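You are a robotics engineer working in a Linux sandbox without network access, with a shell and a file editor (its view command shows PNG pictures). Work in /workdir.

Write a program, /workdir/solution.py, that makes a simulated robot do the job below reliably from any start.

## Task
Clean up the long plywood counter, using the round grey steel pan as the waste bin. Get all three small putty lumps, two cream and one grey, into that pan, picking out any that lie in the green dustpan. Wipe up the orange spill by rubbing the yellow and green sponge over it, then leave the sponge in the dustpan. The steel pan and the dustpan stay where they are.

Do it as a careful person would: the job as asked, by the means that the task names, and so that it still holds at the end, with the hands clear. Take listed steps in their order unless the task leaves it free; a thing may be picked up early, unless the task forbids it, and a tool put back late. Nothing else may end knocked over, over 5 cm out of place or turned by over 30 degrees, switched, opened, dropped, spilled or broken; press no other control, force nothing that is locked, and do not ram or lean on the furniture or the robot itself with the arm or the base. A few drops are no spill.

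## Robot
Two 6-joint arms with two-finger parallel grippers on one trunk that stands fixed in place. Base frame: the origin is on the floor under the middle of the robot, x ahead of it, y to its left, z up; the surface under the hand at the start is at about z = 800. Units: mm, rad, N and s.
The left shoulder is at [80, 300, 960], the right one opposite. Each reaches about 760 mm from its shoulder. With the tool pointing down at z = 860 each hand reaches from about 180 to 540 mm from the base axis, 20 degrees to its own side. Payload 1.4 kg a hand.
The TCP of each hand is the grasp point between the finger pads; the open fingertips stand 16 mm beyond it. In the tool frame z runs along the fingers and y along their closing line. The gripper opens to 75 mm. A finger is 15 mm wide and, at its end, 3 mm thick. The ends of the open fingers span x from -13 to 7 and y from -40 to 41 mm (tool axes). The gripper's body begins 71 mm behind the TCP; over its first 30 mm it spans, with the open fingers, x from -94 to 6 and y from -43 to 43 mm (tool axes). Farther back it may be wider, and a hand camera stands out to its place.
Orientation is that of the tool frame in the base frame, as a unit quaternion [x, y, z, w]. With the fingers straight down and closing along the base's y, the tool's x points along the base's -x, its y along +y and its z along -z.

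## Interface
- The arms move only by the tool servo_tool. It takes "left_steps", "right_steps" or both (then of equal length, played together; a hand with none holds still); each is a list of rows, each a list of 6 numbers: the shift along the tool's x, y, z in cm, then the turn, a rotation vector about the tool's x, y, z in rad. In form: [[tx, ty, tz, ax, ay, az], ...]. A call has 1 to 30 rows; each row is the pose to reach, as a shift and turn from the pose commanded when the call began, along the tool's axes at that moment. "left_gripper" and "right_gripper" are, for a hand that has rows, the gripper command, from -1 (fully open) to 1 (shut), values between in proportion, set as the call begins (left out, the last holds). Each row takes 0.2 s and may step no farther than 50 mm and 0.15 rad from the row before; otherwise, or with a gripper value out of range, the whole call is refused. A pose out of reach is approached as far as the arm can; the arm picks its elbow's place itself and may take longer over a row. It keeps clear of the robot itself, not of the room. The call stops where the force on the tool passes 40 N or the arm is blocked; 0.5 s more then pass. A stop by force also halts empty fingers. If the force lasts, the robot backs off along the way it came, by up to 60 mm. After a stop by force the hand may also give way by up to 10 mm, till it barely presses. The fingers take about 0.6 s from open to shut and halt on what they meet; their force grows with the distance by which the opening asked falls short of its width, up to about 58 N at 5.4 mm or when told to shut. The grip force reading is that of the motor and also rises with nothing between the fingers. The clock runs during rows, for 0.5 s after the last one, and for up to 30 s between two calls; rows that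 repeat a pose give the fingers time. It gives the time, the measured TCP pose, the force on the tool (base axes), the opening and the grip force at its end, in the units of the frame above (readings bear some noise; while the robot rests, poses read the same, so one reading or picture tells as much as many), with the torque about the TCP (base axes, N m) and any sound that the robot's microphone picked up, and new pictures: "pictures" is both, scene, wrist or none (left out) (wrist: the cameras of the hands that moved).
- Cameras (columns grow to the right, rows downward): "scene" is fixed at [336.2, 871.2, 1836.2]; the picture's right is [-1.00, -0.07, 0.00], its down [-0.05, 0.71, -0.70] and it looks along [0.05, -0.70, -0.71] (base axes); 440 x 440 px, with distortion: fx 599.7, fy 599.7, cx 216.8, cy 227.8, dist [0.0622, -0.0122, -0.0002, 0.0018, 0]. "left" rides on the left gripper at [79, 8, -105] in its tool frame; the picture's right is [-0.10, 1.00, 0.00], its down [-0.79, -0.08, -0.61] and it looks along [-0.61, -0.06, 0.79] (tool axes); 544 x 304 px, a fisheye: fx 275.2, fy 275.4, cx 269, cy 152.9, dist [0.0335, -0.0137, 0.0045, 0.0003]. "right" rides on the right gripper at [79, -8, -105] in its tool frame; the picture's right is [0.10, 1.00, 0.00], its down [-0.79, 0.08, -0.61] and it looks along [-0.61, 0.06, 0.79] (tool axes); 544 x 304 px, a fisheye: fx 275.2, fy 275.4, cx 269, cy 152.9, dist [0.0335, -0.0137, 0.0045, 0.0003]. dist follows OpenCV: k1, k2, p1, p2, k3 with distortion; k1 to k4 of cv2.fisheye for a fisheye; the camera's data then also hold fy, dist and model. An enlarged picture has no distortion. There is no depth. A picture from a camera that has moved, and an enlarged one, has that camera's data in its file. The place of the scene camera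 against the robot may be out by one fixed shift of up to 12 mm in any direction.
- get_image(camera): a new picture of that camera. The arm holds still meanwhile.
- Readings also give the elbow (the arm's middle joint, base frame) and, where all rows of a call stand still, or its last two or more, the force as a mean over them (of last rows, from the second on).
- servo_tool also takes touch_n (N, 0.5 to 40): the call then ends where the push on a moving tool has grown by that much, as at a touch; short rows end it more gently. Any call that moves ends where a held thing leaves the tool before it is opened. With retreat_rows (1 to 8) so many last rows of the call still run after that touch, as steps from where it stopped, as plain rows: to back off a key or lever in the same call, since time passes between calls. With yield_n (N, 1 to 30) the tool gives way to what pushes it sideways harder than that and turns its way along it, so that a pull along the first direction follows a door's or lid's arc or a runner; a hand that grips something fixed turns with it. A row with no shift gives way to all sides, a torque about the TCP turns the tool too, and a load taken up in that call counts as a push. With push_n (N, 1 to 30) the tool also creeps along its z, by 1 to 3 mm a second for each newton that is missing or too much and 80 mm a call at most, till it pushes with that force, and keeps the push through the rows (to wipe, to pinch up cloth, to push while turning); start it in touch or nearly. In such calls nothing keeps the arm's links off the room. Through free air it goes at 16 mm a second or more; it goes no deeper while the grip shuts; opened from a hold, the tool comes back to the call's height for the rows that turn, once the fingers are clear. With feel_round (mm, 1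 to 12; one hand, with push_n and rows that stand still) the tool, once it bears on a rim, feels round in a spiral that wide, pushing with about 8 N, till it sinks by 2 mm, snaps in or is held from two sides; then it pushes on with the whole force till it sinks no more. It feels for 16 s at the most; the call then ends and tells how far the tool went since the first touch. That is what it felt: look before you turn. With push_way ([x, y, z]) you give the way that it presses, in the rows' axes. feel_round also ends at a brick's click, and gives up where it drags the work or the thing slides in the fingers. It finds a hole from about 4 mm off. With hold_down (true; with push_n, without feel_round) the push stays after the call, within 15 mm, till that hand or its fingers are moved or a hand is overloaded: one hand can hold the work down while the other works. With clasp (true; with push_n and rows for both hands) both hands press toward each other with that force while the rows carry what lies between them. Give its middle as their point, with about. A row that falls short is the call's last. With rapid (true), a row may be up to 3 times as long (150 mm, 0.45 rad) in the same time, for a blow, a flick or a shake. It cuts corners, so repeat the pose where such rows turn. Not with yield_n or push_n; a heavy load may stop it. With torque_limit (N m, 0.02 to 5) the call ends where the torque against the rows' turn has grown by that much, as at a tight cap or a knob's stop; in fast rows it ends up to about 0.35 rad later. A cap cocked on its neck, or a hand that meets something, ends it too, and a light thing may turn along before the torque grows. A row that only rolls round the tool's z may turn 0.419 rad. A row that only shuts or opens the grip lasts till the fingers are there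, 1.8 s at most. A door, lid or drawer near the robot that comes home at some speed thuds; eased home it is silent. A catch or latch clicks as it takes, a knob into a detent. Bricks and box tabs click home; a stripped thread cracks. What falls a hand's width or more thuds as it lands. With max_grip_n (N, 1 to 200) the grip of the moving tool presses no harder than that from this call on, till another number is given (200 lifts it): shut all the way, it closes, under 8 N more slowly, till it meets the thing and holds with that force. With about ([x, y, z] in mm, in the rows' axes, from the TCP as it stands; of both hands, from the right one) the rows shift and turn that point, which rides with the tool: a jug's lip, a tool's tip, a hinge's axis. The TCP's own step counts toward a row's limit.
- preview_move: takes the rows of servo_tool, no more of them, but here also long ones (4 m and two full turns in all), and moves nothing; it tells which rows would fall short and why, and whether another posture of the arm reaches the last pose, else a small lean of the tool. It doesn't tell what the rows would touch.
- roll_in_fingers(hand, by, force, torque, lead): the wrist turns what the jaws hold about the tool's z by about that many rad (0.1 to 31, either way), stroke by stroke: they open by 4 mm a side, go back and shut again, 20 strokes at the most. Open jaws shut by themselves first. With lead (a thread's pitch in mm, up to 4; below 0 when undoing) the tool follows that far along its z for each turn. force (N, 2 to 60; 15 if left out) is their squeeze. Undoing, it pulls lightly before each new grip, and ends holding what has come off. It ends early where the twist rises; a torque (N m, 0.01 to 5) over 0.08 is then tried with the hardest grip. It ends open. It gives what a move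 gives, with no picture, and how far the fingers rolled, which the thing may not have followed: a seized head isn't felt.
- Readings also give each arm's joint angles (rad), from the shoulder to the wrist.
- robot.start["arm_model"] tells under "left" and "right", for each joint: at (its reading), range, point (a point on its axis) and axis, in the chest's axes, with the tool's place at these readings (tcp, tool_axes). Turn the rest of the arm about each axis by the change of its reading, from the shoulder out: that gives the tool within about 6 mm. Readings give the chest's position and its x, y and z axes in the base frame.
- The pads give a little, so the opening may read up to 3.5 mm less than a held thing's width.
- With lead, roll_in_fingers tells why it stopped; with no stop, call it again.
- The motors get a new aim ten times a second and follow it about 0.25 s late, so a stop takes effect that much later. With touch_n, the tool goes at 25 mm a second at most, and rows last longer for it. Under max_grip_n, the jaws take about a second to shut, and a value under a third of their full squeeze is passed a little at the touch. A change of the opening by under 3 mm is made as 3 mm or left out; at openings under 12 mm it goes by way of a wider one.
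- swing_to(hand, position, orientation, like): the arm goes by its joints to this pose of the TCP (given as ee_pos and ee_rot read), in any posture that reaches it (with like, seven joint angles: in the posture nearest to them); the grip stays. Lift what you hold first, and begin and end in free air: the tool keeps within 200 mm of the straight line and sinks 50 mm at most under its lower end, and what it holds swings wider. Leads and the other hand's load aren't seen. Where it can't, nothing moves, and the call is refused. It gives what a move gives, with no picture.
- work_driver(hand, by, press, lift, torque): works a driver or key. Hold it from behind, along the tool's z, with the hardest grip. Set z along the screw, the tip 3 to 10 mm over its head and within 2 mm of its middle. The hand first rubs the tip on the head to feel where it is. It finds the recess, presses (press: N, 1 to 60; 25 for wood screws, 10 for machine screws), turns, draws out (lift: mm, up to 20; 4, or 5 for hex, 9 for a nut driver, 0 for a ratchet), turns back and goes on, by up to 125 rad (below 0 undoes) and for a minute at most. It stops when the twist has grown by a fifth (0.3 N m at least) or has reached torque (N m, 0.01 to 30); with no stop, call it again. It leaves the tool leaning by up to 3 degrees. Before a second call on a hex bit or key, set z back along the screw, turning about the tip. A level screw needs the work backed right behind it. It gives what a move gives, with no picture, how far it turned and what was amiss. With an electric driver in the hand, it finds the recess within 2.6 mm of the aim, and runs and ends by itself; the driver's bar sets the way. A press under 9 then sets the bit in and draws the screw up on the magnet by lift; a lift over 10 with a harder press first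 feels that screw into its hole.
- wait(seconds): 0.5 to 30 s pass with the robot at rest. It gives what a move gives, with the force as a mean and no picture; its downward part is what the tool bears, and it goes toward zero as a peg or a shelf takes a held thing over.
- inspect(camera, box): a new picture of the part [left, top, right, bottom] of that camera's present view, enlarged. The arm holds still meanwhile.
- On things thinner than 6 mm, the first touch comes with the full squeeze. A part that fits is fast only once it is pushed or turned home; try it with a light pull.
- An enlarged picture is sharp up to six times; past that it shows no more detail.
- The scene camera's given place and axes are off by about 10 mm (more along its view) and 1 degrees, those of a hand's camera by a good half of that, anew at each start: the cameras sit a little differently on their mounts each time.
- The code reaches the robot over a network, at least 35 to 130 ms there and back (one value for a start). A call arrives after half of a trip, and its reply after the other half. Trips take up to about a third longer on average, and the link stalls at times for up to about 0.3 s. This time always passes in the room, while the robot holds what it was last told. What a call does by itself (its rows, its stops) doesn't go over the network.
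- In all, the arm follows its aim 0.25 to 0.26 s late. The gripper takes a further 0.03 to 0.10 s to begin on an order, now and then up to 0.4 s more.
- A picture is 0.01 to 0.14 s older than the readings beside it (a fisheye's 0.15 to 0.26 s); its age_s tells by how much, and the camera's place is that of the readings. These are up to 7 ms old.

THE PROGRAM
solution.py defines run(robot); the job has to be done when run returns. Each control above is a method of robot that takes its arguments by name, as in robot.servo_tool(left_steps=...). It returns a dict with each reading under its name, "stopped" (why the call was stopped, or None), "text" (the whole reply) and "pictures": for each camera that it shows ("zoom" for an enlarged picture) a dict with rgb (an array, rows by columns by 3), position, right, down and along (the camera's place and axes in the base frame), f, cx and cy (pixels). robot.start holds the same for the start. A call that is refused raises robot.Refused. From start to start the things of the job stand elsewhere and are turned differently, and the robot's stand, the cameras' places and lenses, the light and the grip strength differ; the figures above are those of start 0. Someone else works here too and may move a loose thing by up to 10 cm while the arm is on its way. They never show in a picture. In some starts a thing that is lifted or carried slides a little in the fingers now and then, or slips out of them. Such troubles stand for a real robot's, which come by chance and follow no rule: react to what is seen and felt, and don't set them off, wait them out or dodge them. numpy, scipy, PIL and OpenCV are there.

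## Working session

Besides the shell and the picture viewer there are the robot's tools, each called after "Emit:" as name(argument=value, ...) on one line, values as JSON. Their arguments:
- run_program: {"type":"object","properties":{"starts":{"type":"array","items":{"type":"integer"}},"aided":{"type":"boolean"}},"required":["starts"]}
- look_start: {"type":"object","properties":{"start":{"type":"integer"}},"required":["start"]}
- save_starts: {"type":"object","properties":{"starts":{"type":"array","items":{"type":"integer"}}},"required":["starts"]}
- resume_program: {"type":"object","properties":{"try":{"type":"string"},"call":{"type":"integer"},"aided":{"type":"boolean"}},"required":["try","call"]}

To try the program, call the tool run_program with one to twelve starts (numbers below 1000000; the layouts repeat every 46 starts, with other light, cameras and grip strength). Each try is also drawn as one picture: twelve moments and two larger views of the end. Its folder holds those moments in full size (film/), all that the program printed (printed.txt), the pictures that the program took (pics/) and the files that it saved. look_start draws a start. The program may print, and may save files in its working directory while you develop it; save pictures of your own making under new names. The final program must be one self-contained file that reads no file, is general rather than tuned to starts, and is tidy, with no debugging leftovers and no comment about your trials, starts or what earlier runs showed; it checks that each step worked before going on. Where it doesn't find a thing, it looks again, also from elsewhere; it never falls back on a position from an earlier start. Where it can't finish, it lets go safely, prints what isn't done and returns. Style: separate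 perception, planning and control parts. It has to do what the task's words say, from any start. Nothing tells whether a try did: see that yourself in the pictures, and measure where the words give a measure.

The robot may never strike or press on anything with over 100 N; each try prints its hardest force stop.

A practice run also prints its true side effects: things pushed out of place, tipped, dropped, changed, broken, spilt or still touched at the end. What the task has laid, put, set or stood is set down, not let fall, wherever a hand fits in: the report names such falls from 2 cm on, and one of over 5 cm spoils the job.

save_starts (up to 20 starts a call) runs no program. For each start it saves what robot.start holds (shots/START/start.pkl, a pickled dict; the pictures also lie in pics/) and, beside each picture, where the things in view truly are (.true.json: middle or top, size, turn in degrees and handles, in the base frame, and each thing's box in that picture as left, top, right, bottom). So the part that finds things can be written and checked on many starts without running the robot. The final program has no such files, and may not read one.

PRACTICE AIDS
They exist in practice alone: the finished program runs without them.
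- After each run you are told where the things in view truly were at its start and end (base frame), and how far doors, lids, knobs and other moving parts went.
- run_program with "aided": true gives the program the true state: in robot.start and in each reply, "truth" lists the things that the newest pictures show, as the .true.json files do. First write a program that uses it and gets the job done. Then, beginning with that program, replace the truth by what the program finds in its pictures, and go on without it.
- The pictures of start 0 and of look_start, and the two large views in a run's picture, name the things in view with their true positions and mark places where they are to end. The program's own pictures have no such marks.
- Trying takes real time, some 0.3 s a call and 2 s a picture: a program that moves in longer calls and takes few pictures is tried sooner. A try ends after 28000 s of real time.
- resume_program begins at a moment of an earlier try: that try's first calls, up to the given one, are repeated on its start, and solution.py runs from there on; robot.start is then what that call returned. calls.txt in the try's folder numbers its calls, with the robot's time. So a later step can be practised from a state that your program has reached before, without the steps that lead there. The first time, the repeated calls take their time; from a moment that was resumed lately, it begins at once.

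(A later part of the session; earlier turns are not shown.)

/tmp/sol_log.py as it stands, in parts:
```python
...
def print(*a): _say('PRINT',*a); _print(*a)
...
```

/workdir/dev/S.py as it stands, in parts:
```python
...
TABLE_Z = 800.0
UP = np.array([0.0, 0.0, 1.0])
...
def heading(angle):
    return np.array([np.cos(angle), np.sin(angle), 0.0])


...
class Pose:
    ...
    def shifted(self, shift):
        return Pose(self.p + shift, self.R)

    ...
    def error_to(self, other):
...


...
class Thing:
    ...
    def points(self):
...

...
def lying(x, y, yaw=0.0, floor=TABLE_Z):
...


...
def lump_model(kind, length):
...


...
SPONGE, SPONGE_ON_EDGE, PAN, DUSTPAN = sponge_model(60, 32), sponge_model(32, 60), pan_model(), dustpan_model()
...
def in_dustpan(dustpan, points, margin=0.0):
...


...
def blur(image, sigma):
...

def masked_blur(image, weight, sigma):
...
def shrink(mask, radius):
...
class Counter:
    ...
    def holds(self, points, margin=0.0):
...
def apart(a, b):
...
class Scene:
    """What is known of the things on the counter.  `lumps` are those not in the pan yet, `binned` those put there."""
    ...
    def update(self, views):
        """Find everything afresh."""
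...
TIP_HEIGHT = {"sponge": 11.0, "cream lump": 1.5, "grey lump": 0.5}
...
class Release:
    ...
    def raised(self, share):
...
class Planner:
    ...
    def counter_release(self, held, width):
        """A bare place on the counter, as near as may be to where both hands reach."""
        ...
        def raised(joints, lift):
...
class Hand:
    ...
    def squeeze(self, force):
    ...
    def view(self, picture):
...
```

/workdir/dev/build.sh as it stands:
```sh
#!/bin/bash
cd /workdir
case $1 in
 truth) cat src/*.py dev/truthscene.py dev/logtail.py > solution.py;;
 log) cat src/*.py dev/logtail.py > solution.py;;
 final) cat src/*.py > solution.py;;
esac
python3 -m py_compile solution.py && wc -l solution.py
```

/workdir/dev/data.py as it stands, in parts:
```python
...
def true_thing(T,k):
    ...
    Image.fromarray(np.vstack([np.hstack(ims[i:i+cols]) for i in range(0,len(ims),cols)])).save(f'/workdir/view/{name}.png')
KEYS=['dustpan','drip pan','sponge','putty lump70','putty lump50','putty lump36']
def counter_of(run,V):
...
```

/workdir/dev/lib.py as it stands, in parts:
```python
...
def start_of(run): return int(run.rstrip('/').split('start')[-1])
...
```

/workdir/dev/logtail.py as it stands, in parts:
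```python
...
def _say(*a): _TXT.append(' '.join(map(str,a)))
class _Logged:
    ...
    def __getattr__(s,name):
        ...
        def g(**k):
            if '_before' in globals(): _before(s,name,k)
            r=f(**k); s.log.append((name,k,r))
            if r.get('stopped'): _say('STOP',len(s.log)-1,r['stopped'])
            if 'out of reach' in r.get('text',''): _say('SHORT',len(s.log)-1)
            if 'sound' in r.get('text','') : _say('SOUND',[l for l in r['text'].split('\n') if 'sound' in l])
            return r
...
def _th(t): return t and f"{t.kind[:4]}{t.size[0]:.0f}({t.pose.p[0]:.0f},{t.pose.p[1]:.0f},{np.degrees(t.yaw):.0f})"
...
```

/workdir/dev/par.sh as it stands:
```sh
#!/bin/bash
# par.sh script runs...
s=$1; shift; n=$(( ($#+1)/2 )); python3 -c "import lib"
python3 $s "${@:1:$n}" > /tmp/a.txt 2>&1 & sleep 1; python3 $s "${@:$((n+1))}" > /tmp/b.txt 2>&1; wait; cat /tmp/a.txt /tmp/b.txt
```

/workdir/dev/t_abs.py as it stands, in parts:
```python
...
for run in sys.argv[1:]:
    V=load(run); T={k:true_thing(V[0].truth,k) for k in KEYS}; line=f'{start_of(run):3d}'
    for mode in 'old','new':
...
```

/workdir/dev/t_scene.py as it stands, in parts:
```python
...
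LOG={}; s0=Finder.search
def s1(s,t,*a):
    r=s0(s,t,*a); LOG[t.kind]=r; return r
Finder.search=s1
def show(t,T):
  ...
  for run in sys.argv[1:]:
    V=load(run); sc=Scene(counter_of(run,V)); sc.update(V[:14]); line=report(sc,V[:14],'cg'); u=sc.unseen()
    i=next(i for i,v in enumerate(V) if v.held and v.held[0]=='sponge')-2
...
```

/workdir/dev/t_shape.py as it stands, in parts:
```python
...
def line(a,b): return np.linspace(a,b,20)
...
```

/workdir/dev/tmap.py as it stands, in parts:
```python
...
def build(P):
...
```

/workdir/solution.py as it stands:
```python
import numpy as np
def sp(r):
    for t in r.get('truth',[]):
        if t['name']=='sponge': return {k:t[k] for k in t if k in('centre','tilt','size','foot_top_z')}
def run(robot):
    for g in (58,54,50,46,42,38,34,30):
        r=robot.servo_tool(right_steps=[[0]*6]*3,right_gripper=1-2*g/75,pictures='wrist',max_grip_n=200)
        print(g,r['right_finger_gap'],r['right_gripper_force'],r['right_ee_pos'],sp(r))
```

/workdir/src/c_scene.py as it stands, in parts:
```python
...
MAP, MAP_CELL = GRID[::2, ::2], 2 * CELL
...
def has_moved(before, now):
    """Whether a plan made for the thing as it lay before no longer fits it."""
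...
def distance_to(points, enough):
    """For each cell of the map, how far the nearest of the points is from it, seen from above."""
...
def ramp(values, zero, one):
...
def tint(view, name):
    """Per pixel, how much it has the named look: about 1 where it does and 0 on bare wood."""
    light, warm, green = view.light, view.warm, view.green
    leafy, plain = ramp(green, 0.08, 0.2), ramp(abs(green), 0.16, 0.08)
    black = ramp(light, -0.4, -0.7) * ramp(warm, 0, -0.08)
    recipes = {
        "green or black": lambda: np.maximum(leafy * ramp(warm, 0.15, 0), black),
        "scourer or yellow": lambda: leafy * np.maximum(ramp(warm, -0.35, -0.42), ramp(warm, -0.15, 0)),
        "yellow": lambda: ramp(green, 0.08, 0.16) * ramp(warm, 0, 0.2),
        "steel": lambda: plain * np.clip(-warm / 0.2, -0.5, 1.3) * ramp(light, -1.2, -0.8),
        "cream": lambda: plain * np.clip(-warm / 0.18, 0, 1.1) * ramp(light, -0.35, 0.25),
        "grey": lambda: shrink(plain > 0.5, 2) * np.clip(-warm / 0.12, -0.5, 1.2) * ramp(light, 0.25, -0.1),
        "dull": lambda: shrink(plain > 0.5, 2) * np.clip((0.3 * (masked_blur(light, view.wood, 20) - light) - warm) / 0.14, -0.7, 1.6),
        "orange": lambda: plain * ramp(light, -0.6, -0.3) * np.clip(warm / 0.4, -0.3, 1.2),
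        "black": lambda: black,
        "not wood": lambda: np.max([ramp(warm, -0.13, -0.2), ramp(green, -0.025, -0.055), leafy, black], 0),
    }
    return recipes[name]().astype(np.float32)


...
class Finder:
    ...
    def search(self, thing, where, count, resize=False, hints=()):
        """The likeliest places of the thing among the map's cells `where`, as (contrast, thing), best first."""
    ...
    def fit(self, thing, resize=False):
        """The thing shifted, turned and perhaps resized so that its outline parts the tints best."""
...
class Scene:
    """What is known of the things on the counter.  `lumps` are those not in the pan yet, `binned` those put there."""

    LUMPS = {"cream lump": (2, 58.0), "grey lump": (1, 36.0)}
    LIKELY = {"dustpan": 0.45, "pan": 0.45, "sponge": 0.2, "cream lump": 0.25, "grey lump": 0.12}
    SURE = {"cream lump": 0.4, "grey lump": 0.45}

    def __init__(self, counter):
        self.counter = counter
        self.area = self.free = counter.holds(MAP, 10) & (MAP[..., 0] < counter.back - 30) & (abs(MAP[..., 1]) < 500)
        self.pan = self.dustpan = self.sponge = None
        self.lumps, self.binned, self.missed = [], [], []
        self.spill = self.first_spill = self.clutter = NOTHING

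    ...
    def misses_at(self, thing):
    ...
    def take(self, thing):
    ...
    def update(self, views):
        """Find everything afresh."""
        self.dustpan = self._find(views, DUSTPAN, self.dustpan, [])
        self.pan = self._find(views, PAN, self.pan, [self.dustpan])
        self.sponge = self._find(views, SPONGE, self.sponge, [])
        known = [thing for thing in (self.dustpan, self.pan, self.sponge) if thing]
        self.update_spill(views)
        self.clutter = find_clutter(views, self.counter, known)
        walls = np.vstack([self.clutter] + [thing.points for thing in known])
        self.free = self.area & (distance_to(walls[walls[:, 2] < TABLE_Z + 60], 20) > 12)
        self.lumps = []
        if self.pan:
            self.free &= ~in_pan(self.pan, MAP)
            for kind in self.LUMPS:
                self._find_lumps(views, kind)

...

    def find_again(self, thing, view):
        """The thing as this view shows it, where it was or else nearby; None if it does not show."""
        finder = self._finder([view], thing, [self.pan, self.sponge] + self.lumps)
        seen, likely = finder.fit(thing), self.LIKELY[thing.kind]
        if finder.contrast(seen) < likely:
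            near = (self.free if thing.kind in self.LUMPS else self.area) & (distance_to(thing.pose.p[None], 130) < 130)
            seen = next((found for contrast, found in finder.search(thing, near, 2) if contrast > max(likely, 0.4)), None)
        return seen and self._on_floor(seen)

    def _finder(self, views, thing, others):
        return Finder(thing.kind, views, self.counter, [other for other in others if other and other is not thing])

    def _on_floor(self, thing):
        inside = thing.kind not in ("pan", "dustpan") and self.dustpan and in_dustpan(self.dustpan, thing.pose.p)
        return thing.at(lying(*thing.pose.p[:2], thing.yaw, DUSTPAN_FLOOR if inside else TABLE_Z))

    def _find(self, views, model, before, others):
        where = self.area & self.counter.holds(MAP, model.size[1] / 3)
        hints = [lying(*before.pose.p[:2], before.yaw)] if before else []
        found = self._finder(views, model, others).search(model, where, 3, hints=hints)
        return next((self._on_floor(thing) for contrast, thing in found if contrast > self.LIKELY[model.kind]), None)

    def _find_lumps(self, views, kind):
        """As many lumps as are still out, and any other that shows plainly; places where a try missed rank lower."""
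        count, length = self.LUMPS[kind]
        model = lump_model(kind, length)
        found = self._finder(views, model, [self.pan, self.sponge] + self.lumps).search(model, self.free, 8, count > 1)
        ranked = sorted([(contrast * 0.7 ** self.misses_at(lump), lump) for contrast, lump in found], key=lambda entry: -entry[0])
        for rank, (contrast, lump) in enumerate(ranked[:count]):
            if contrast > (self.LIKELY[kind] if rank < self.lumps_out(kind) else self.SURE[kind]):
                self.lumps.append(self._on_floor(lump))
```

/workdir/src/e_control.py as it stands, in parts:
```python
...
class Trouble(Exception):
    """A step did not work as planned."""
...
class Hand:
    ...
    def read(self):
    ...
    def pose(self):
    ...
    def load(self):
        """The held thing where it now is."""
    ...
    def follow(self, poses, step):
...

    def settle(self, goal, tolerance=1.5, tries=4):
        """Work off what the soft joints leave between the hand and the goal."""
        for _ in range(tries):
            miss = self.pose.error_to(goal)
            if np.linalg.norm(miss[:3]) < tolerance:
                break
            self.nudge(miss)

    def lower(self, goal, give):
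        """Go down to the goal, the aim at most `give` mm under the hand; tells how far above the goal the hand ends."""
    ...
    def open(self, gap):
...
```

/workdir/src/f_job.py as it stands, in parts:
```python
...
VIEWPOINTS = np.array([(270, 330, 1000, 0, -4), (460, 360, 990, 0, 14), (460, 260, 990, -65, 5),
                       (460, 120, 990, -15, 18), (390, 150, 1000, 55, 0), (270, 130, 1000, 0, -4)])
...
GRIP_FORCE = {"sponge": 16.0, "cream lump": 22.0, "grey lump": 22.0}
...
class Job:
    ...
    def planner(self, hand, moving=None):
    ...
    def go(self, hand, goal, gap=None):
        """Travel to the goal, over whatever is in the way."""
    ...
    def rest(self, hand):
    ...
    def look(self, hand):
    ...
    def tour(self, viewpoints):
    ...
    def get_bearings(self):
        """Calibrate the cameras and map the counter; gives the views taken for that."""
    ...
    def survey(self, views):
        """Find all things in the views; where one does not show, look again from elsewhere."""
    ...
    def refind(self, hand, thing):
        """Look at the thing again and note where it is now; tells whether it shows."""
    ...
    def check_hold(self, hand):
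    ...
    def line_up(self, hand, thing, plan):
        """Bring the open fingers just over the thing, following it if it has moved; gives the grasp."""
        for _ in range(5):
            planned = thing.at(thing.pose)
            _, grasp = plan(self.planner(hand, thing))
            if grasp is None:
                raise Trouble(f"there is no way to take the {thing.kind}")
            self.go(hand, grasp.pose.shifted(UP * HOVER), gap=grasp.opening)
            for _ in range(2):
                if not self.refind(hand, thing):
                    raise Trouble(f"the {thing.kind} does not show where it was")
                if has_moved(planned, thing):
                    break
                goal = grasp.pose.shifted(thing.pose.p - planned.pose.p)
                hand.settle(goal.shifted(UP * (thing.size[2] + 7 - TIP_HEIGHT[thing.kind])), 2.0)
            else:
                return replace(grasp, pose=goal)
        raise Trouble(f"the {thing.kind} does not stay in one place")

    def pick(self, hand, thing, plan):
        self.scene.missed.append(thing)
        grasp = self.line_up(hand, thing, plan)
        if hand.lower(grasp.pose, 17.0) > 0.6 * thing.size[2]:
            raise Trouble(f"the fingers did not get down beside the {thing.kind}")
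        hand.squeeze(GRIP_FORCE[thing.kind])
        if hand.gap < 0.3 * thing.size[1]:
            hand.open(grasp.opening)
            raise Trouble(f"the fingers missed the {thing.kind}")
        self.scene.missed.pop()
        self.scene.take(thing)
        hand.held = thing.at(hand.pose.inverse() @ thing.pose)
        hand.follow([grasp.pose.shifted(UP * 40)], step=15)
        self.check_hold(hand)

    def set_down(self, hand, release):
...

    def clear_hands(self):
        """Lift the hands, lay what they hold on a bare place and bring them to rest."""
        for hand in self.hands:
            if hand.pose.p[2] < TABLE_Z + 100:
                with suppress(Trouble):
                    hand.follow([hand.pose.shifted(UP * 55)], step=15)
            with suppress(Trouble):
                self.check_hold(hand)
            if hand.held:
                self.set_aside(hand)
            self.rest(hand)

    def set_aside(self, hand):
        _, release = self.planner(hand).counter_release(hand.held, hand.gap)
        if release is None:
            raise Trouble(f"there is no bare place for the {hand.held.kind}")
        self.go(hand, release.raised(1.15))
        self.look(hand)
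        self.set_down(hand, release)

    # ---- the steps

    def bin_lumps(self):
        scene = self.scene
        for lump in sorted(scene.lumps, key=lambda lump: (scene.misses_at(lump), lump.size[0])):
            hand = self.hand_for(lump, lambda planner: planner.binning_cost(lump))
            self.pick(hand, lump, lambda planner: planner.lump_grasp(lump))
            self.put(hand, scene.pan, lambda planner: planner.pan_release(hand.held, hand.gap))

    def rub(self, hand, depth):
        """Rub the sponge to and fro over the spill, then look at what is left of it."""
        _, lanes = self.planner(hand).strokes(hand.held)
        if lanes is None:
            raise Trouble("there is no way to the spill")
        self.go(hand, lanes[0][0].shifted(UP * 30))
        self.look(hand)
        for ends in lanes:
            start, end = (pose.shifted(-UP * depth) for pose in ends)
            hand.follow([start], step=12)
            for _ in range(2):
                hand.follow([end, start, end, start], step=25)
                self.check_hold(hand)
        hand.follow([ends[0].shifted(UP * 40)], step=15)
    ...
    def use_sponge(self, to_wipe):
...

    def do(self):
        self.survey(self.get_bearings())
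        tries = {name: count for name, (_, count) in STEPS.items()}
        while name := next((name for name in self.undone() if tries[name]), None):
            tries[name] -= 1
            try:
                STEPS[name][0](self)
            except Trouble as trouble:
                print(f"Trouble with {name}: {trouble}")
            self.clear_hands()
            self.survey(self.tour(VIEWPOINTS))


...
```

```bash
cd /workdir && python3 - <<'E'
def sub(f,a,b,n=1):
    s=open(f).read(); assert s.count(a)>=1,(f,a); open(f,'w').write(s.replace(a,b,n))
f='src/c_scene.py'
sub(f,'''    black = ramp(light, -0.4, -0.7) * ramp(warm, 0, -0.08)
''','''    black = ramp(light, -0.4, -0.7) * ramp(warm, 0, -0.08)
    putty = shrink((plain > 0.5) & (light > -0.8), 2)
''')
sub(f,'"grey": lambda: shrink(plain > 0.5, 2) *','"grey": lambda: putty *')
sub(f,'"dull": lambda: shrink(plain > 0.5, 2) *','"dull": lambda: putty *')
sub(f,'"sponge": 0.2,','"sponge": 0.33,')
sub(f,'SURE = {"cream lump": 0.4, "grey lump": 0.45}','SURE = {"cream lump": 0.4, "grey lump": 0.5}')
sub(f,"self._find(views, DUSTPAN, self.dustpan, [])","self._find(views, [DUSTPAN], self.dustpan, [])")
sub(f,"self._find(views, PAN, self.pan, [self.dustpan])","self._find(views, [PAN], self.pan, [self.dustpan])")
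sub(f,"self._find(views, SPONGE, self.sponge, [])","self._find(views, [SPONGE, SPONGE_ON_EDGE], self.sponge, [])")
s=open(f).read(); a=s.index("    def _find(self"); b=s.index("    def _find_lumps")
s=s[:a]+'''    def _find(self, views, models, before, others):
        """The one thing of a kind, in whichever of its ways of lying it shows best."""
        finder, found = self._finder(views, models[0], others), []
        hints = [lying(*before.pose.p[:2], before.yaw)] if before else []
        for model in models:
            found += finder.search(model, self.area & self.counter.holds(MAP, model.size[1] / 4), 3, hints=hints)
        contrast, thing = max(found, key=lambda entry: entry[0], default=(0, None))
        return self._on_floor(thing) if contrast > self.LIKELY[models[0].kind] else None

'''+s[b:]
open(f,'w').write(s)

f='src/e_control.py'
sub(f,'''        """Work off what the soft joints leave between the hand and the goal."""
        for _ in range(tries):
            miss = self.pose.error_to(goal)
''','''        """Work off what the soft joints leave between the hand and the goal; a little in height does not matter."""
        for _ in range(tries):
            miss = self.pose.error_to(goal)
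            miss[2] *= abs(miss[2]) > 3.5
''')
sub(f,"def settle(self, goal, tolerance=1.5, tries=4):","def settle(self, goal, tolerance, tries=4):")

f='src/f_job.py'
sub(f,'''            for _ in range(2):
                if not self.refind(hand, thing):
                    raise Trouble(f"the {thing.kind} does not show where it was")
                if has_moved(planned, thing):
                    break
                goal = grasp.pose.shifted(thing.pose.p - planned.pose.p)
                hand.settle(goal.shifted(UP * (thing.size[2] + 7 - TIP_HEIGHT[thing.kind])), 2.0)
            else:
                return replace(grasp, pose=goal)
''','''            tolerance = min(3.0, (grasp.opening - thing.size[1]) / 9)
            for looks in range(5):
                if not self.refind(hand, thing):
                    raise Trouble(f"the {thing.kind} does not show where it was")
                if has_moved(planned, thing):
                    break
                goal = grasp.pose.shifted(thing.pose.p - planned.pose.p)
                over = goal.shifted(UP * (thing.size[2] + 7 - TIP_HEIGHT[thing.kind]))
                if looks == 4 or (looks and abs((over.p - hand.pose.p) @ over.R[:, 1]) < tolerance):
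                    return replace(grasp, pose=goal)
                hand.settle(over, tolerance)
''')
s=open(f).read()
a=s.index("    def clear_hands(self):"); b=s.index("    # ---- the steps")
s=s[:a]+'''    def set_aside(self, hand):
        _, release = self.planner(hand).counter_release(hand.held, hand.gap)
        if release is None:
            raise Trouble(f"there is no bare place for the {hand.held.kind}")
        self.go(hand, release.raised(1.15))
        self.look(hand)
        self.set_down(hand, release)

    def clear_hands(self):
        """Lift the hands, lay what they hold on a bare place and bring them to rest."""
        for hand in self.hands:
            if hand.pose.p[2] < TABLE_Z + 100:
                hand.follow([hand.pose.shifted(UP * 55)], step=15)
            with suppress(Trouble):
                self.check_hold(hand)
            if hand.held:
                self.set_aside(hand)
            self.rest(hand)

    def let_go(self):
        """As a last resort, set down right where they are whatever the hands still hold."""
        for hand in self.hands:
            if hand.held:
                with suppress(Trouble):
                    hand.lower(hand.pose.shifted(UP * (TABLE_Z - hand.load.points[:, 2].min())), 12.0)
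                with suppress(Trouble):
                    hand.open(hand.gap + 30)
                    hand.follow([hand.pose.shifted(UP * 80)], step=15)

'''+s[b:]
a=s.index("    def do(self):")
s=s[:a]+'''    def take_stock(self):
        self.clear_hands()
        self.survey(self.tour(VIEWPOINTS))

    def attempt(self, step):
        try:
            step(self)
        except Trouble as trouble:
            print("Setback:", trouble)
            return False
        return True

    def do(self):
        """Work at the first open step and look at the result, till nothing is open or the tries are used up."""
        self.survey(self.get_bearings())
        tries = {name: count for name, (_, count) in STEPS.items()}
        while name := next((name for name in self.undone() if tries[name]), None):
            tries[name] -= 1
            self.attempt(STEPS[name][0])
            if not any(self.attempt(Job.take_stock) for _ in range(4)):
                return


STEPS = {"putty lumps into the pan": (Job.bin_lumps, 8),
         "wiping up the spill": (lambda job: job.use_sponge(True), 5),
         "sponge into the dustpan": (lambda job: job.use_sponge(False), 4)}


def run(robot):
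    job = Job(robot)
    job.attempt(Job.do)
    job.let_go()
    undone = job.undone() if job.scene else list(STEPS)
    print("Not done: " + "; ".join(undone) if undone else "Done.")
'''
open(f,'w').write(s)
E
cat > dev/again.py <<'E'
import re,sys,numpy as np
for run in sys.argv[1:]:
    out=[]
    for l in open(run+'/trace.txt'):
        m=re.match(r'AGAIN #(\d+) ([a-z]+)\d+\((\S+)\) -> (\S+) (\S+)',l)
        if m:
            if m[4]=='None': out.append(f'#{m[1]} {m[2]} LOST'); continue
            a=np.array(eval(m[3])); b=np.array(eval(m[4][m[4].index('('):])); d=np.hypot(*(a-b)[:2])
            if d>8 or float(m[5])<.4: out.append(f'#{m[1]} {m[2]} {d:.0f}mm c{m[5]}')
        m=re.match(r'  look #(\d+) (\S+)',l)
        if m and float(m[2])<.55: out.append(f'#{m[1]} match{m[2]}')
        if l.startswith(('STOP','SHORT','SOUND','INJECT')): out.append(l.strip()[:70])
        m=re.match(r'SPILL #(\d+) (\d+)',l)
        if m and 0<int(m[2])<250: out.append(f'rest{m[2]}')
        m=re.match(r'  lower \d+ #(\d+).*miss \[(.*)\]',l)
        if m and abs(float(m[2].split()[-1]))>8: out.append(f'#{m[1]} high{-float(m[2].split()[-1]):.0f}')
    print(run.split('/')[-1],'; '.join(out))
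E
python3 dev/again.py runs/015* runs/016*; dev/build.sh log; cd dev; sed -i 's/sc=Scene(counter_of(run,V)); sc.update(V\[:14\])/sc=Scene(counter_of(run,V)); sc.update(V[:14])/; s/def s1(s,t,\*a):/def s1(s,t,*a,**k):/; s/r=s0(s,t,\*a);/r=s0(s,t,*a,**k);/' t_scene.py; ./par.sh t_scene.py $(cat /tmp/R)
```

```text
015_start101 #47 grey 2mm c0.27; #51 grey 2mm c0.34; #108 match0.39; #108 crea 15mm c0.78; #111 match0.50; #115 crea 14mm c0.52; #119 crea 8mm c0.87; #223 dust 8mm c0.74
015_start102 #106 high14; #129 match-0.16; #129 pan LOST; #132 match0.26; #132 pan 21mm c0.51; #135 match0.00; #135 pan LOST; #138 match-0.23; #138 pan LOST; #141 match0.12; #141 pan LOST; #222 high16; #247 match0.52; #266 spon 8mm c0.90; #297 match0.49; #297 dust 16mm c0.73
016_start104 #152 high14; rest118
016_start105 
016_start121 
016_start126 #65 match0.38; #114 crea 0mm c0.37; rest15
016_start135 #119 crea 1mm c0.31; #136 match0.33
016_start97 
1593 solution.py
  0  |c .96(1,-2,3) .84(-2,-2,-0) .13 |g .52(-3,1,18) .25[390,128] 333 [] ||  |p .84(-2,-1,0) .23 |c .15 |g .32[674,-71] 399 0
 12  |c .97(0,-2,-1) .93(-2,-2,2) .13 |g .79(-3,-1,11) .21 328 [] ||  |p .85(-2,-1,0) .22 |c .13 |g .20 396 0
  3  |c .97(2,-8,4) .67(-3,-2,5) .15 |g .41(-2,-6,19) .28[667,-2] 308 [] ||  |p .78(-3,-2,0) .21 |c .14 |g .25 399 0
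 28  |c .97(1,-4,1) .92(-2,-4,-5) .19 |g .74(-0,-2,14) .35[597,-289] 326 [] ||  |p .80(0,-2,0) .22 |c .18 |g .38[597,-292] 397 0
 34  |c .97(-1,-2,2) .78(-6,-4,-2) .14 |g .65(-7,-4,7) .30[388,125] 309 [] ||  |p .88(-6,-1,0) -.02 |c .14 |g .28[389,129] 402 0
 32  |c .98(0,-2,-0) .71(-4,-3,0) .15 |g .85(-4,-2,8) .25[396,-228] 328 [] ||  |p .83(-4,-1,0) .27 |c .18 |g .27[394,-228] 398 0
  1  |c .98(0,0,3) .93(-3,-2,4) .16 |g .29(-4,-2,4) .27[398,-230] 325 [] ||  |p .84(-4,0,0) .23 |c .17 |g .25 403 0
 15  |c .86(-4,-3,-2) .78(0,-9,3) .13 |g .35(-5,4,14) .21 312 [] ||  |p .80(-2,-3,0) .19 |c .14 |g .25 417 0
 19  |c .96(0,-2,1) .46(-5,-4,11) .16 |g .80(-5,-5,6) .36[392,122] 304 [] ||  |p .82(-2,-1,0) |c .18 |g .23 396 0
  2  |c .97(0,-2,3) .85(-2,-3,1) .17 |g .40(-2,-6,9) .25[398,-229] 335 [] ||  |p .87(-2,-2,0) .21 |c .17 |g .27[392,128] 402 0
 22  |c .97(2,-1,2) .81(-5,-3,-5) .14 |g .55(-3,-3,21) .24 323 [] ||  |p .78(-2,1,0) .23 |c .29[685,12] |g .20 399 0
 39  |c .97(1,-1,1) .81(-5,-3,-3) .12 |g .50(-4,-2,16) .28[394,-228] 331 [] ||  |p .82(-3,-0,0) .23 |c .14 |g .24 402 0
  7  |c .90(-1,-3,4) .86(-4,-4,-1) .14 |g .53(-3,-2,16) .24 321 [] ||  |p .76(-3,-0,0) .19 |c .14 |g .28[392,-345] 405 0
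  9  |c .90(-7,0,2) .83(-4,-2,-3) .16 |g .43(-1,-3,2) .26[687,51] 320 [] ||  |p .82(-6,1,0) .22 |c .16 |g .25[342,288] 395 0
```

```bash
cd /workdir/dev && cat > t_grey6.py <<'E'
from data import *
import S
t0=S.tint
def mk(var):
    def tint(view,name):
        if name not in('grey','dull'): return t0(view,name)
        light,warm=view.light,view.warm; pl=ramp(abs(view.green),.16,.08)>.5
        putty=[shrink(pl,2),shrink(pl&(light>-.8),2),shrink(pl,2)*ramp(light,-.85,-.6),shrink(pl&(light>-.7),2),shrink(pl,2)*ramp(blur(light,2),-.75,-.55)][var]
        x=np.clip(-warm/.12,-.5,1.2)*ramp(light,.25,-.1) if name=='grey' else np.clip((.3*(masked_blur(light,view.wood,20)-light)-warm)/.14,-.7,1.6)
        return (putty*x).astype(np.float32)
    return tint
for run in sys.argv[1:]:
    V=load(run); sc=Scene(counter_of(run,V)); S.tint=t0; sc.update(V[:14]); T=true_thing(V[0].truth,'putty lump36'); line=f'{start_of(run):3d}'
    M=lump_model('grey lump',36)
    for var in range(5):
        S.tint=mk(var)
        R=sc._finder(V[:14],M,[sc.pan,sc.sponge]+[l for l in sc.lumps if l.kind!='grey lump']).search(M,sc.free,8)
        line+=' | %.2f '%max([c for c,r in R if apart(r,T)<20]+[0])+' '.join('%.2f'%c for c,r in [x for x in R if apart(x[1],T)>=20][:2])
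    print(line.replace('0.','.'),flush=True)
E
./par.sh t_grey6.py $(cat /tmp/R)
```

```text
  0 | .56 .25 .16 | .52 .25 .25 | .52 .25 .25 | .46 .26 .25 | .54 .26 .25
 12 | .79 .21 .15 | .79 .21 .21 | .79 .21 .20 | .79 .22 .21 | .79 .26 .21
  3 | .37 .20 .11 | .41 .28 .21 | .37 .28 .21 | .38 .28 .21 | .37 .28 .21
 28 | .73 .28 .12 | .74 .35 .28 | .74 .28 .24 | .74 .28 .24 | .73 .28 .24
 34 | .65 .30 .19 | .65 .30 .25 | .65 .30 .25 | .65 .30 .25 | .65 .30 .25
 32 | .88 .24 .20 | .85 .25 .24 | .85 .26 .24 | .80 .25 .24 | .85 .28 .27
  1 | .29 .27 .26 | .29 .27 .26 | .27 .26 .26 | .25 .26 .26 | .29 .27 .26
 15 | .40 .20 .13 | .35 .21 .20 | .36 .20 .19 | .29 .21 .19 | .38 .20 .19
 19 | .80 .36 .18 | .80 .36 .22 | .80 .36 .26 | .78 .36 .20 | .80 .36 .29
  2 | .31 .19 .12 | .40 .25 .22 | .37 .25 .22 | .38 .27 .22 | .38 .24 .24
 22 | .57 .24 .23 | .55 .24 .22 | .56 .24 .22 | .52 .24 .22 | .57 .24 .22
 39 | .54 .25 .13 | .50 .28 .27 | .51 .28 .27 | .51 .28 .27 | .51 .28 .28
  7 | .52 .30 .24 | .53 .24 .23 | .51 .24 .23 | .49 .24 .23 | .52 .24 .24
  9 | .24 .26 .14 | .43 .26 .24 | .40 .26 .24 | .48 .26 .24 | .42 .26 .24
```

```bash
cd /workdir && python3 - <<'E'
def sub(f,a,b,n=1):
    s=open(f).read(); assert s.count(a)>=1,(f,a); open(f,'w').write(s.replace(a,b,n))
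f='src/c_scene.py'
sub(f,"    putty = shrink((plain > 0.5) & (light > -0.8), 2)\n","    putty = shrink(plain > 0.5, 2) * ramp(light, -0.85, -0.6)\n")
sub(f,"0.7 ** self.misses_at","0.55 ** self.misses_at")
f='dev/logtail.py'
sub(f,'''            if '_before' in globals(): _before(s,name,k)
            r=f(**k); s.log.append((name,k,r))''','''            r=_instead(s,name,k) if '_instead' in globals() else None
            r=r or f(**k); s.log.append((name,k,r))''')
sub('dev/build.sh'," final)"," moved) (cat src/*.py dev/logtail.py; echo \"P_MOVE,P_SLIP=$2,$3\"; cat dev/inject.py) > solution.py;;\n final)")
E
cat > dev/inject.py <<'E'
# dev only: wrong beliefs (as if a thing had been moved) and simulated slips
_J=[]; _RNG=[]; _SLIPS=[0]; _MOVED=set()
_init=Job.__init__
def _i(s,robot):
    _init(s,robot); _J.append(s); _RNG.append(np.random.default_rng(int(abs(robot.start['pictures']['left']['rgb'].astype(int).sum()))))
Job.__init__=_i
def _shift(j,t,p):
    g=_RNG[0]; key=(t.kind,round(t.size[0]/20))
    if key in _MOVED or g.random()>p: return
    _MOVED.add(key)
    for _ in range(200):
        q=t.pose.p+heading(g.uniform(0,6.3))*g.uniform(30,100)
        m=t.at(lying(q[0],q[1],t.yaw+g.normal(0,.6)*(t.kind not in('pan','dustpan')),t.pose.p[2]))
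        rest=np.vstack([j.scene.clutter]+[o.points for o in j.scene.things if o is not t and o not in j.scene.binned])
        if j.scene.counter.holds(q,35) and q[0]<710 and cKDTree(rest[:,:2]).query(m.points[:,:2])[0].min()>10 and (t.kind=='dustpan' or in_dustpan(j.scene.dustpan,q)==in_dustpan(j.scene.dustpan,t.pose.p)):
            _say('INJECT move',_th(t),'believed',_th(m)); t.pose=m.pose; return
_pick,_put=Job.pick,Job.put
def _p1(s,hand,thing,plan): _shift(s,thing,P_MOVE); return _pick(s,hand,thing,plan)
def _p2(s,hand,thing,plan): _shift(s,thing,P_MOVE/2); return _put(s,hand,thing,plan)
Job.pick,Job.put=_p1,_p2
def _instead(s,name,k):
    if name!='servo_tool' or _SLIPS[0]>=3: return
    for h in _J[0].hands:
        key=h.side+'_steps'
        if key in k and h.held and len(k[key])>4 and h.load.points[:,2].min()>TABLE_Z+15 and _RNG[0].random()<P_SLIP:
            _SLIPS[0]+=1; n=int(_RNG[0].integers(1,len(k[key])))
            r=s.r.servo_tool(**{key:k[key][:n]})
            s.r.servo_tool(**{key:[[0]*6]*2,h.side+'_gripper':-1.0})
            r=s.r.servo_tool(**{key:[[0]*6],h.side+'_gripper':1.0}); r['stopped']='the held thing left the tool'
            _say('INJECT slip',h.held.kind,r[h.side+'_ee_pos']); return r
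E
dev/build.sh moved 0.8 0
```

```text
1624 solution.py
```

Emit:
run_program(starts=[150,151,152,153,154], aided=true)

```text
start 150: the program ran to its end; ended at 566 s after 271 calls; force stops 0; side effects: none; picture: runs/018_start150/film.png
truly, at the start (base frame, mm): putty lump middle [550.0, -270.0, 818.0], turned -90.0 degrees; drip pan middle [628.0, 8.0, 825.0], turned -114.0 degrees; putty lump middle [547.0, 177.0, 810.0], turned 80.0 degrees; putty lump middle [499.0, 333.0, 807.0], turned 79.0 degrees; sponge middle [396.0, -78.0, 816.0]; dustpan middle [512.0, -270.0, 832.0], turned 0.0 degrees; disc sander switch middle [476.0, 530.0, 871.0], slid to -0.0 (shut 0.0, open 12.0); disc sander middle [473.0, 536.0, 856.0], turned -58.0 degrees; masonry bit middle [770.0, 199.0, 805.0], turned -82.0 degrees
truly, at the end (base frame, mm): putty lump middle [618.0, 17.0, 825.0], turned -179.0 degrees; drip pan middle [628.0, 8.0, 825.0], turned -114.0 degrees; putty lump middle [660.0, 18.0, 814.0], turned -21.0 degrees; putty lump middle [643.0, 1.0, 811.0], turned -24.0 degrees; sponge middle [568.0, -274.0, 820.0]; dustpan middle [512.0, -270.0, 832.0], turned 0.0 degrees; disc sander switch middle [476.0, 530.0, 871.0], slid to -0.0 (shut 0.0, open 12.0); disc sander middle [473.0, 536.0, 856.0], turned -58.0 degrees
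truly, parts that move: disc sander switch slides from 0 (shut) to 12 (open) mm: -0 at the start, -0 to -0 on the way, -0 at the end
Done.

start 151: the program ran to its end; ended at 586 s after 285 calls; force stops 0; side effects: none; picture: runs/018_start151/film.png
truly, at the start (base frame, mm): putty lump middle [550.0, -270.0, 818.0], turned -90.0 degrees; drip pan middle [682.0, -7.0, 825.0], turned 37.0 degrees; putty lump middle [547.0, 185.0, 810.0], turned 172.0 degrees; putty lump middle [476.0, 200.0, 807.0], turned -126.0 degrees; sponge middle [473.0, -67.0, 816.0]; dustpan middle [512.0, -270.0, 832.0], turned 0.0 degrees; disc sander switch middle [476.0, 530.0, 871.0], slid to -0.0 (shut 0.0, open 12.0); disc sander middle [473.0, 536.0, 856.0], turned -58.0 degrees; masonry bit middle [770.0, 199.0, 805.0], turned -82.0 degrees
truly, at the end (base frame, mm): putty lump middle [697.0, 4.0, 823.0], turned 14.0 degrees; drip pan middle [682.0, -6.0, 825.0], turned 37.0 degrees; putty lump middle [655.0, -17.0, 814.0], turned 118.0 degrees; putty lump middle [686.0, -22.0, 811.0], turned 145.0 degrees; sponge middle [565.0, -270.0, 820.0]; dustpan middle [513.0, -270.0, 832.0], turned 0.0 degrees; disc sander switch middle [476.0, 530.0, 871.0], slid to -0.0 (shut 0.0, open 12.0); disc sander middle [473.0, 536.0, 856.0], turned -58.0 degrees
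truly, parts that move: disc sander switch slides from 0 (shut) to 12 (open) mm: -0 at the start, -0 to -0 on the way, -0 at the end
Done.

start 152: the program ran to its end; ended at 559 s after 287 calls; force stops 0; side effects: none; picture: runs/018_start152/film.png
truly, at the start (base frame, mm): putty lump middle [500.0, -220.0, 818.0], turned -90.0 degrees; drip pan middle [567.0, 6.0, 825.0], turned 99.0 degrees; putty lump middle [580.0, 286.0, 810.0], turned 13.0 degrees; putty lump middle [409.0, 305.0, 807.0], turned 7.0 degrees; sponge middle [350.0, -22.0, 816.0]; dustpan middle [462.0, -220.0, 832.0], turned 0.0 degrees; disc sander switch middle [426.0, 580.0, 871.0], slid to -0.0 (shut 0.0, open 12.0); disc sander middle [423.0, 586.0, 856.0], turned -58.0 degrees; masonry bit middle [720.0, 249.0, 805.0], turned -82.0 degrees
truly, at the end (base frame, mm): putty lump middle [546.0, -11.0, 824.0], turned -138.0 degrees; drip pan middle [567.0, 6.0, 825.0], turned 99.0 degrees; putty lump middle [602.0, 5.0, 814.0], turned -65.0 degrees; putty lump middle [567.0, 5.0, 812.0], turned -34.0 degrees; sponge middle [504.0, -223.0, 820.0]; dustpan middle [462.0, -220.0, 832.0], turned 0.0 degrees; disc sander switch middle [426.0, 580.0, 871.0], slid to -0.0 (shut 0.0, open 12.0); disc sander middle [423.0, 586.0, 856.0], turned -58.0 degrees
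truly, parts that move: disc sander switch slides from 0 (shut) to 12 (open) mm: -0 at the start, -0 to -0 on the way, -0 at the end
Done.

start 153: the program ran to its end; ended at 575 s after 274 calls; force stops 0; side effects: none; picture: runs/018_start153/film.png
truly, at the start (base frame, mm): putty lump middle [500.0, -320.0, 818.0], turned -90.0 degrees; drip pan middle [611.0, -33.0, 825.0], turned 5.0 degrees; putty lump middle [505.0, 128.0, 810.0], turned -86.0 degrees; putty lump middle [359.0, 132.0, 807.0], turned -163.0 degrees; sponge middle [464.0, -126.0, 816.0]; dustpan middle [462.0, -320.0, 832.0], turned 0.0 degrees; disc sander switch middle [426.0, 480.0, 871.0], slid to -0.0 (shut 0.0, open 12.0); disc sander middle [423.0, 486.0, 856.0], turned -58.0 degrees; masonry bit middle [720.0, 149.0, 805.0], turned -82.0 degrees; socket box plug middle [180.0, -767.0, 1220.0], turned -180.0 degrees
truly, at the end (base frame, mm): putty lump middle [591.0, -35.0, 826.0], turned 14.0 degrees; drip pan middle [611.0, -33.0, 825.0], turned 5.0 degrees; putty lump middle [638.0, -27.0, 814.0], turned -76.0 degrees; sponge middle [504.0, -319.0, 820.0]; dustpan middle [462.0, -320.0, 832.0], turned 0.0 degrees; disc sander switch middle [426.0, 480.0, 871.0], slid to -0.0 (shut 0.0, open 12.0); disc sander middle [423.0, 486.0, 856.0], turned -58.0 degrees; chalk line reel middle [373.0, 745.0, 813.0], turned -80.0 degrees
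truly, parts that move: disc sander switch slides from 0 (shut) to 12 (open) mm: -0 at the start, -0 to -0 on the way, -0 at the end
Done.

start 154: the program ran to its end; ended at 550 s after 283 calls; force stops 0; side effects: none; picture: runs/018_start154/film.png
truly, at the start (base frame, mm): putty lump middle [500.0, -270.0, 818.0], turned -90.0 degrees; drip pan middle [609.0, -38.0, 825.0], turned 74.0 degrees; putty lump middle [387.0, 224.0, 810.0], turned 33.0 degrees; putty lump middle [538.0, 249.0, 807.0], turned -36.0 degrees; sponge middle [385.0, -61.0, 816.0]; dustpan middle [462.0, -270.0, 832.0], turned 0.0 degrees; disc sander switch middle [426.0, 530.0, 871.0], slid to -0.0 (shut 0.0, open 12.0); disc sander middle [423.0, 536.0, 856.0], turned -58.0 degrees; masonry bit middle [720.0, 199.0, 805.0], turned -82.0 degrees
truly, at the end (base frame, mm): putty lump middle [626.0, -30.0, 832.0], turned -151.0 degrees; drip pan middle [609.0, -38.0, 825.0], turned 74.0 degrees; putty lump middle [603.0, -45.0, 814.0], turned -50.0 degrees; sponge middle [506.0, -270.0, 820.0]; dustpan middle [462.0, -270.0, 832.0], turned 0.0 degrees; disc sander switch middle [426.0, 530.0, 871.0], slid to -0.0 (shut 0.0, open 12.0); disc sander middle [423.0, 536.0, 856.0], turned -58.0 degrees
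truly, parts that move: disc sander switch slides from 0 (shut) to 12 (open) mm: -0 at the start, -0 to -0 on the way, -0 at the end
Done.
```

```bash
cd /workdir && for r in runs/018*; do echo "== $r"; grep -E "INJECT|^AGAIN" $r/trace.txt | grep -A2 INJECT | grep -v '^--' | cut -c1-90 | awk '/INJECT/{printf "\n%s true %s belief %s:", "", $3,$5} /AGAIN/{printf " %s %s",$5,$6}'; echo; done; python3 dev/again.py runs/018* | sed 's/INJECT[^;]*;//g; s/#[0-9]* [a-z]* [0-9][0-9]*mm c0.[5-9][0-9];//g'
```

```text
== runs/018_start150

 true pan138(624,7,0) belief pan138(586,59,0): pan138(621,10,0) 0.77 pan138(621,9,0) 0.89
 true crea48(544,176,-98) belief crea48(484,176,-136): crea48(544,175,90) 0.77 crea48(544,176,82) 0.81
 true spon90(393,-78,114) belief spon90(398,-122,91): spon90(392,-99,112) 0.57 spon90(393,-82,114) 0.89
== runs/018_start151

 true grey36(474,200,73) belief grey36(426,224,100): grey36(478,205,90) 0.43 grey36(474,197,67) 0.35
 true crea48(545,184,173) belief crea48(601,170,-166): crea48(547,184,173) 0.82 crea48(544,185,174) 0.83
 true crea68(550,-272,-92) belief crea68(568,-328,-119): crea68(549,-274,-92) 0.87 crea68(549,-272,-89) 0.63
 true spon90(472,-68,174) belief spon90(513,-54,147): spon90(471,-66,174) 0.83 spon90(471,-68,173) 0.88
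 true dust219(552,-271,0) belief dust219(578,-320,0): dust219(552,-271,-1) 0.83 dust219(552,-272,-0) 0.81
== runs/018_start152

 true grey36(406,300,27) belief grey36(440,307,-23): grey36(406,303,13) 0.36 grey36(405,301,17) 0.42
 true pan138(565,5,0) belief pan138(630,-16,0): pan138(563,6,0) 0.93 pan138(563,6,0) 0.90
 true crea45(577,283,-169) belief crea45(596,341,-141): crea45(580,284,10) 0.83 crea45(576,283,13) 0.85
 true crea66(500,-222,92) belief crea66(497,-295,87): crea66(498,-222,87) 0.74 crea66(498,-222,87) 0.82
 true spon90(348,-22,-93) belief spon90(355,-64,-90): spon90(348,-45,-92) 0.55 spon90(348,-42,-94) 0.55
== runs/018_start153

 true pan138(608,-34,0) belief pan138(569,22,0): pan138(606,-29,0) 0.71 pan138(607,-29,0) 0.83
 true crea66(502,-322,93) belief crea66(550,-375,54): crea66(500,-322,-95) 0.88 crea66(500,-322,-81) 0.62
 true spon90(462,-126,85) belief spon90(373,-105,90): spon90(462,-128,84) 0.86 spon90(465,-128,84) 0.87
== runs/018_start154

 true grey36(537,246,150) belief grey36(474,262,150): grey36(536,247,-37) 0.77 grey36(538,247,-33) 0.78
 true pan138(608,-40,0) belief pan138(532,-16,0): pan138(607,-39,0) 0.90 pan138(605,-39,0) 0.82
 true crea46(386,220,-149) belief crea46(420,226,-148): crea46(386,221,-146) 0.60 crea46(386,221,-148) 0.61
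 true crea66(501,-273,91) belief crea66(530,-304,-154): crea66(500,-272,85) 0.94 crea66(500,-272,87) 0.85
 true spon90(385,-62,-169) belief spon90(422,-62,-174): spon90(383,-62,-169) 0.45 spon90(383,-63,-169) 0.87
 true dust219(500,-271,0) belief dust219(490,-342,0): dust219(506,-272,-1) 0.77 dust219(502,-272,1) 0.79
018_start150        #213 match0.49
018_start151  #47 grey 55mm c0.43; #51 grey 9mm c0.35; #75 match0.20;        #226 dust 55mm c0.83
018_start152  #47 grey 34mm c0.36;     #116 high8;     #199 spon 14mm c0.89
018_start153 #48 grey 7mm c0.37;     #122 crea 2mm c0.31;  #184 spon 92mm c0.86
018_start154         #150 high10;  #194 spon 39mm c0.45;  #226 dust 72mm c0.77
```

```bash
cd /workdir && python3 - <<'E'
f='src/c_scene.py'
s=open(f).read(); a=s.index("    def find_again(self"); b=s.index("    def _finder(self")
s=s[:a]+'''    def find_again(self, thing, view):
        """The thing as this view shows it: where it was, unless it shows much better nearby; None if it does not show."""
        finder = self._finder([view], thing, [self.pan, self.sponge] + self.lumps)
        seen = finder.fit(thing)
        contrast = finder.contrast(seen)
        if contrast < 0.7:
            near = (self.free if thing.kind in self.LUMPS else self.area) & (distance_to(thing.pose.p[None], 130) < 130)
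            better = [(other, found) for other, found in self._ranked(finder.search(thing, near, 2)) if other > max(contrast + 0.2, 0.4)]
            contrast, seen = better[0] if better else (contrast, seen)
        return self._on_floor(seen) if contrast > self.LIKELY[thing.kind] else None

    def _ranked(self, found):
        """Finds of a lump count for less at places where a try has missed."""
        return sorted([(contrast * 0.55 ** (self.misses_at(thing) * (thing.kind in self.LUMPS)), thing) for contrast, thing in found],
                      key=lambda entry: -entry[0])

'''+s[b:]
s=s.replace('''        ranked = sorted([(contrast * 0.55 ** self.misses_at(lump), lump) for contrast, lump in found], key=lambda entry: -entry[0])
        for rank, (contrast, lump) in enumerate(ranked[:count]):''','''        for rank, (contrast, lump) in enumerate(self._ranked(found)[:count]):''')
s=s.replace('''and any other that shows plainly; places where a try missed rank lower."""''','''and any other that shows plainly."""''')
open(f,'w').write(s)
f='src/f_job.py'
s=open(f).read(); a=s.index("    def pick(self"); b=s.index("        self.scene.take(thing)")
s=s[:a]+'''    def pick(self, hand, thing, plan):
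        try:
            grasp = self.line_up(hand, thing, plan)
            if hand.lower(grasp.pose, 17.0) > 0.6 * thing.size[2]:
                raise Trouble(f"the fingers did not get down beside the {thing.kind}")
            hand.squeeze(GRIP_FORCE[thing.kind])
            if hand.gap < 0.3 * thing.size[1]:
                hand.open(grasp.opening)
                raise Trouble(f"the fingers missed the {thing.kind}")
        except Trouble:
            self.scene.missed.append(thing)
            raise
'''+s[b:]
open(f,'w').write(s)
E
dev/build.sh moved 0 0.2
```

```text
1632 solution.py
```

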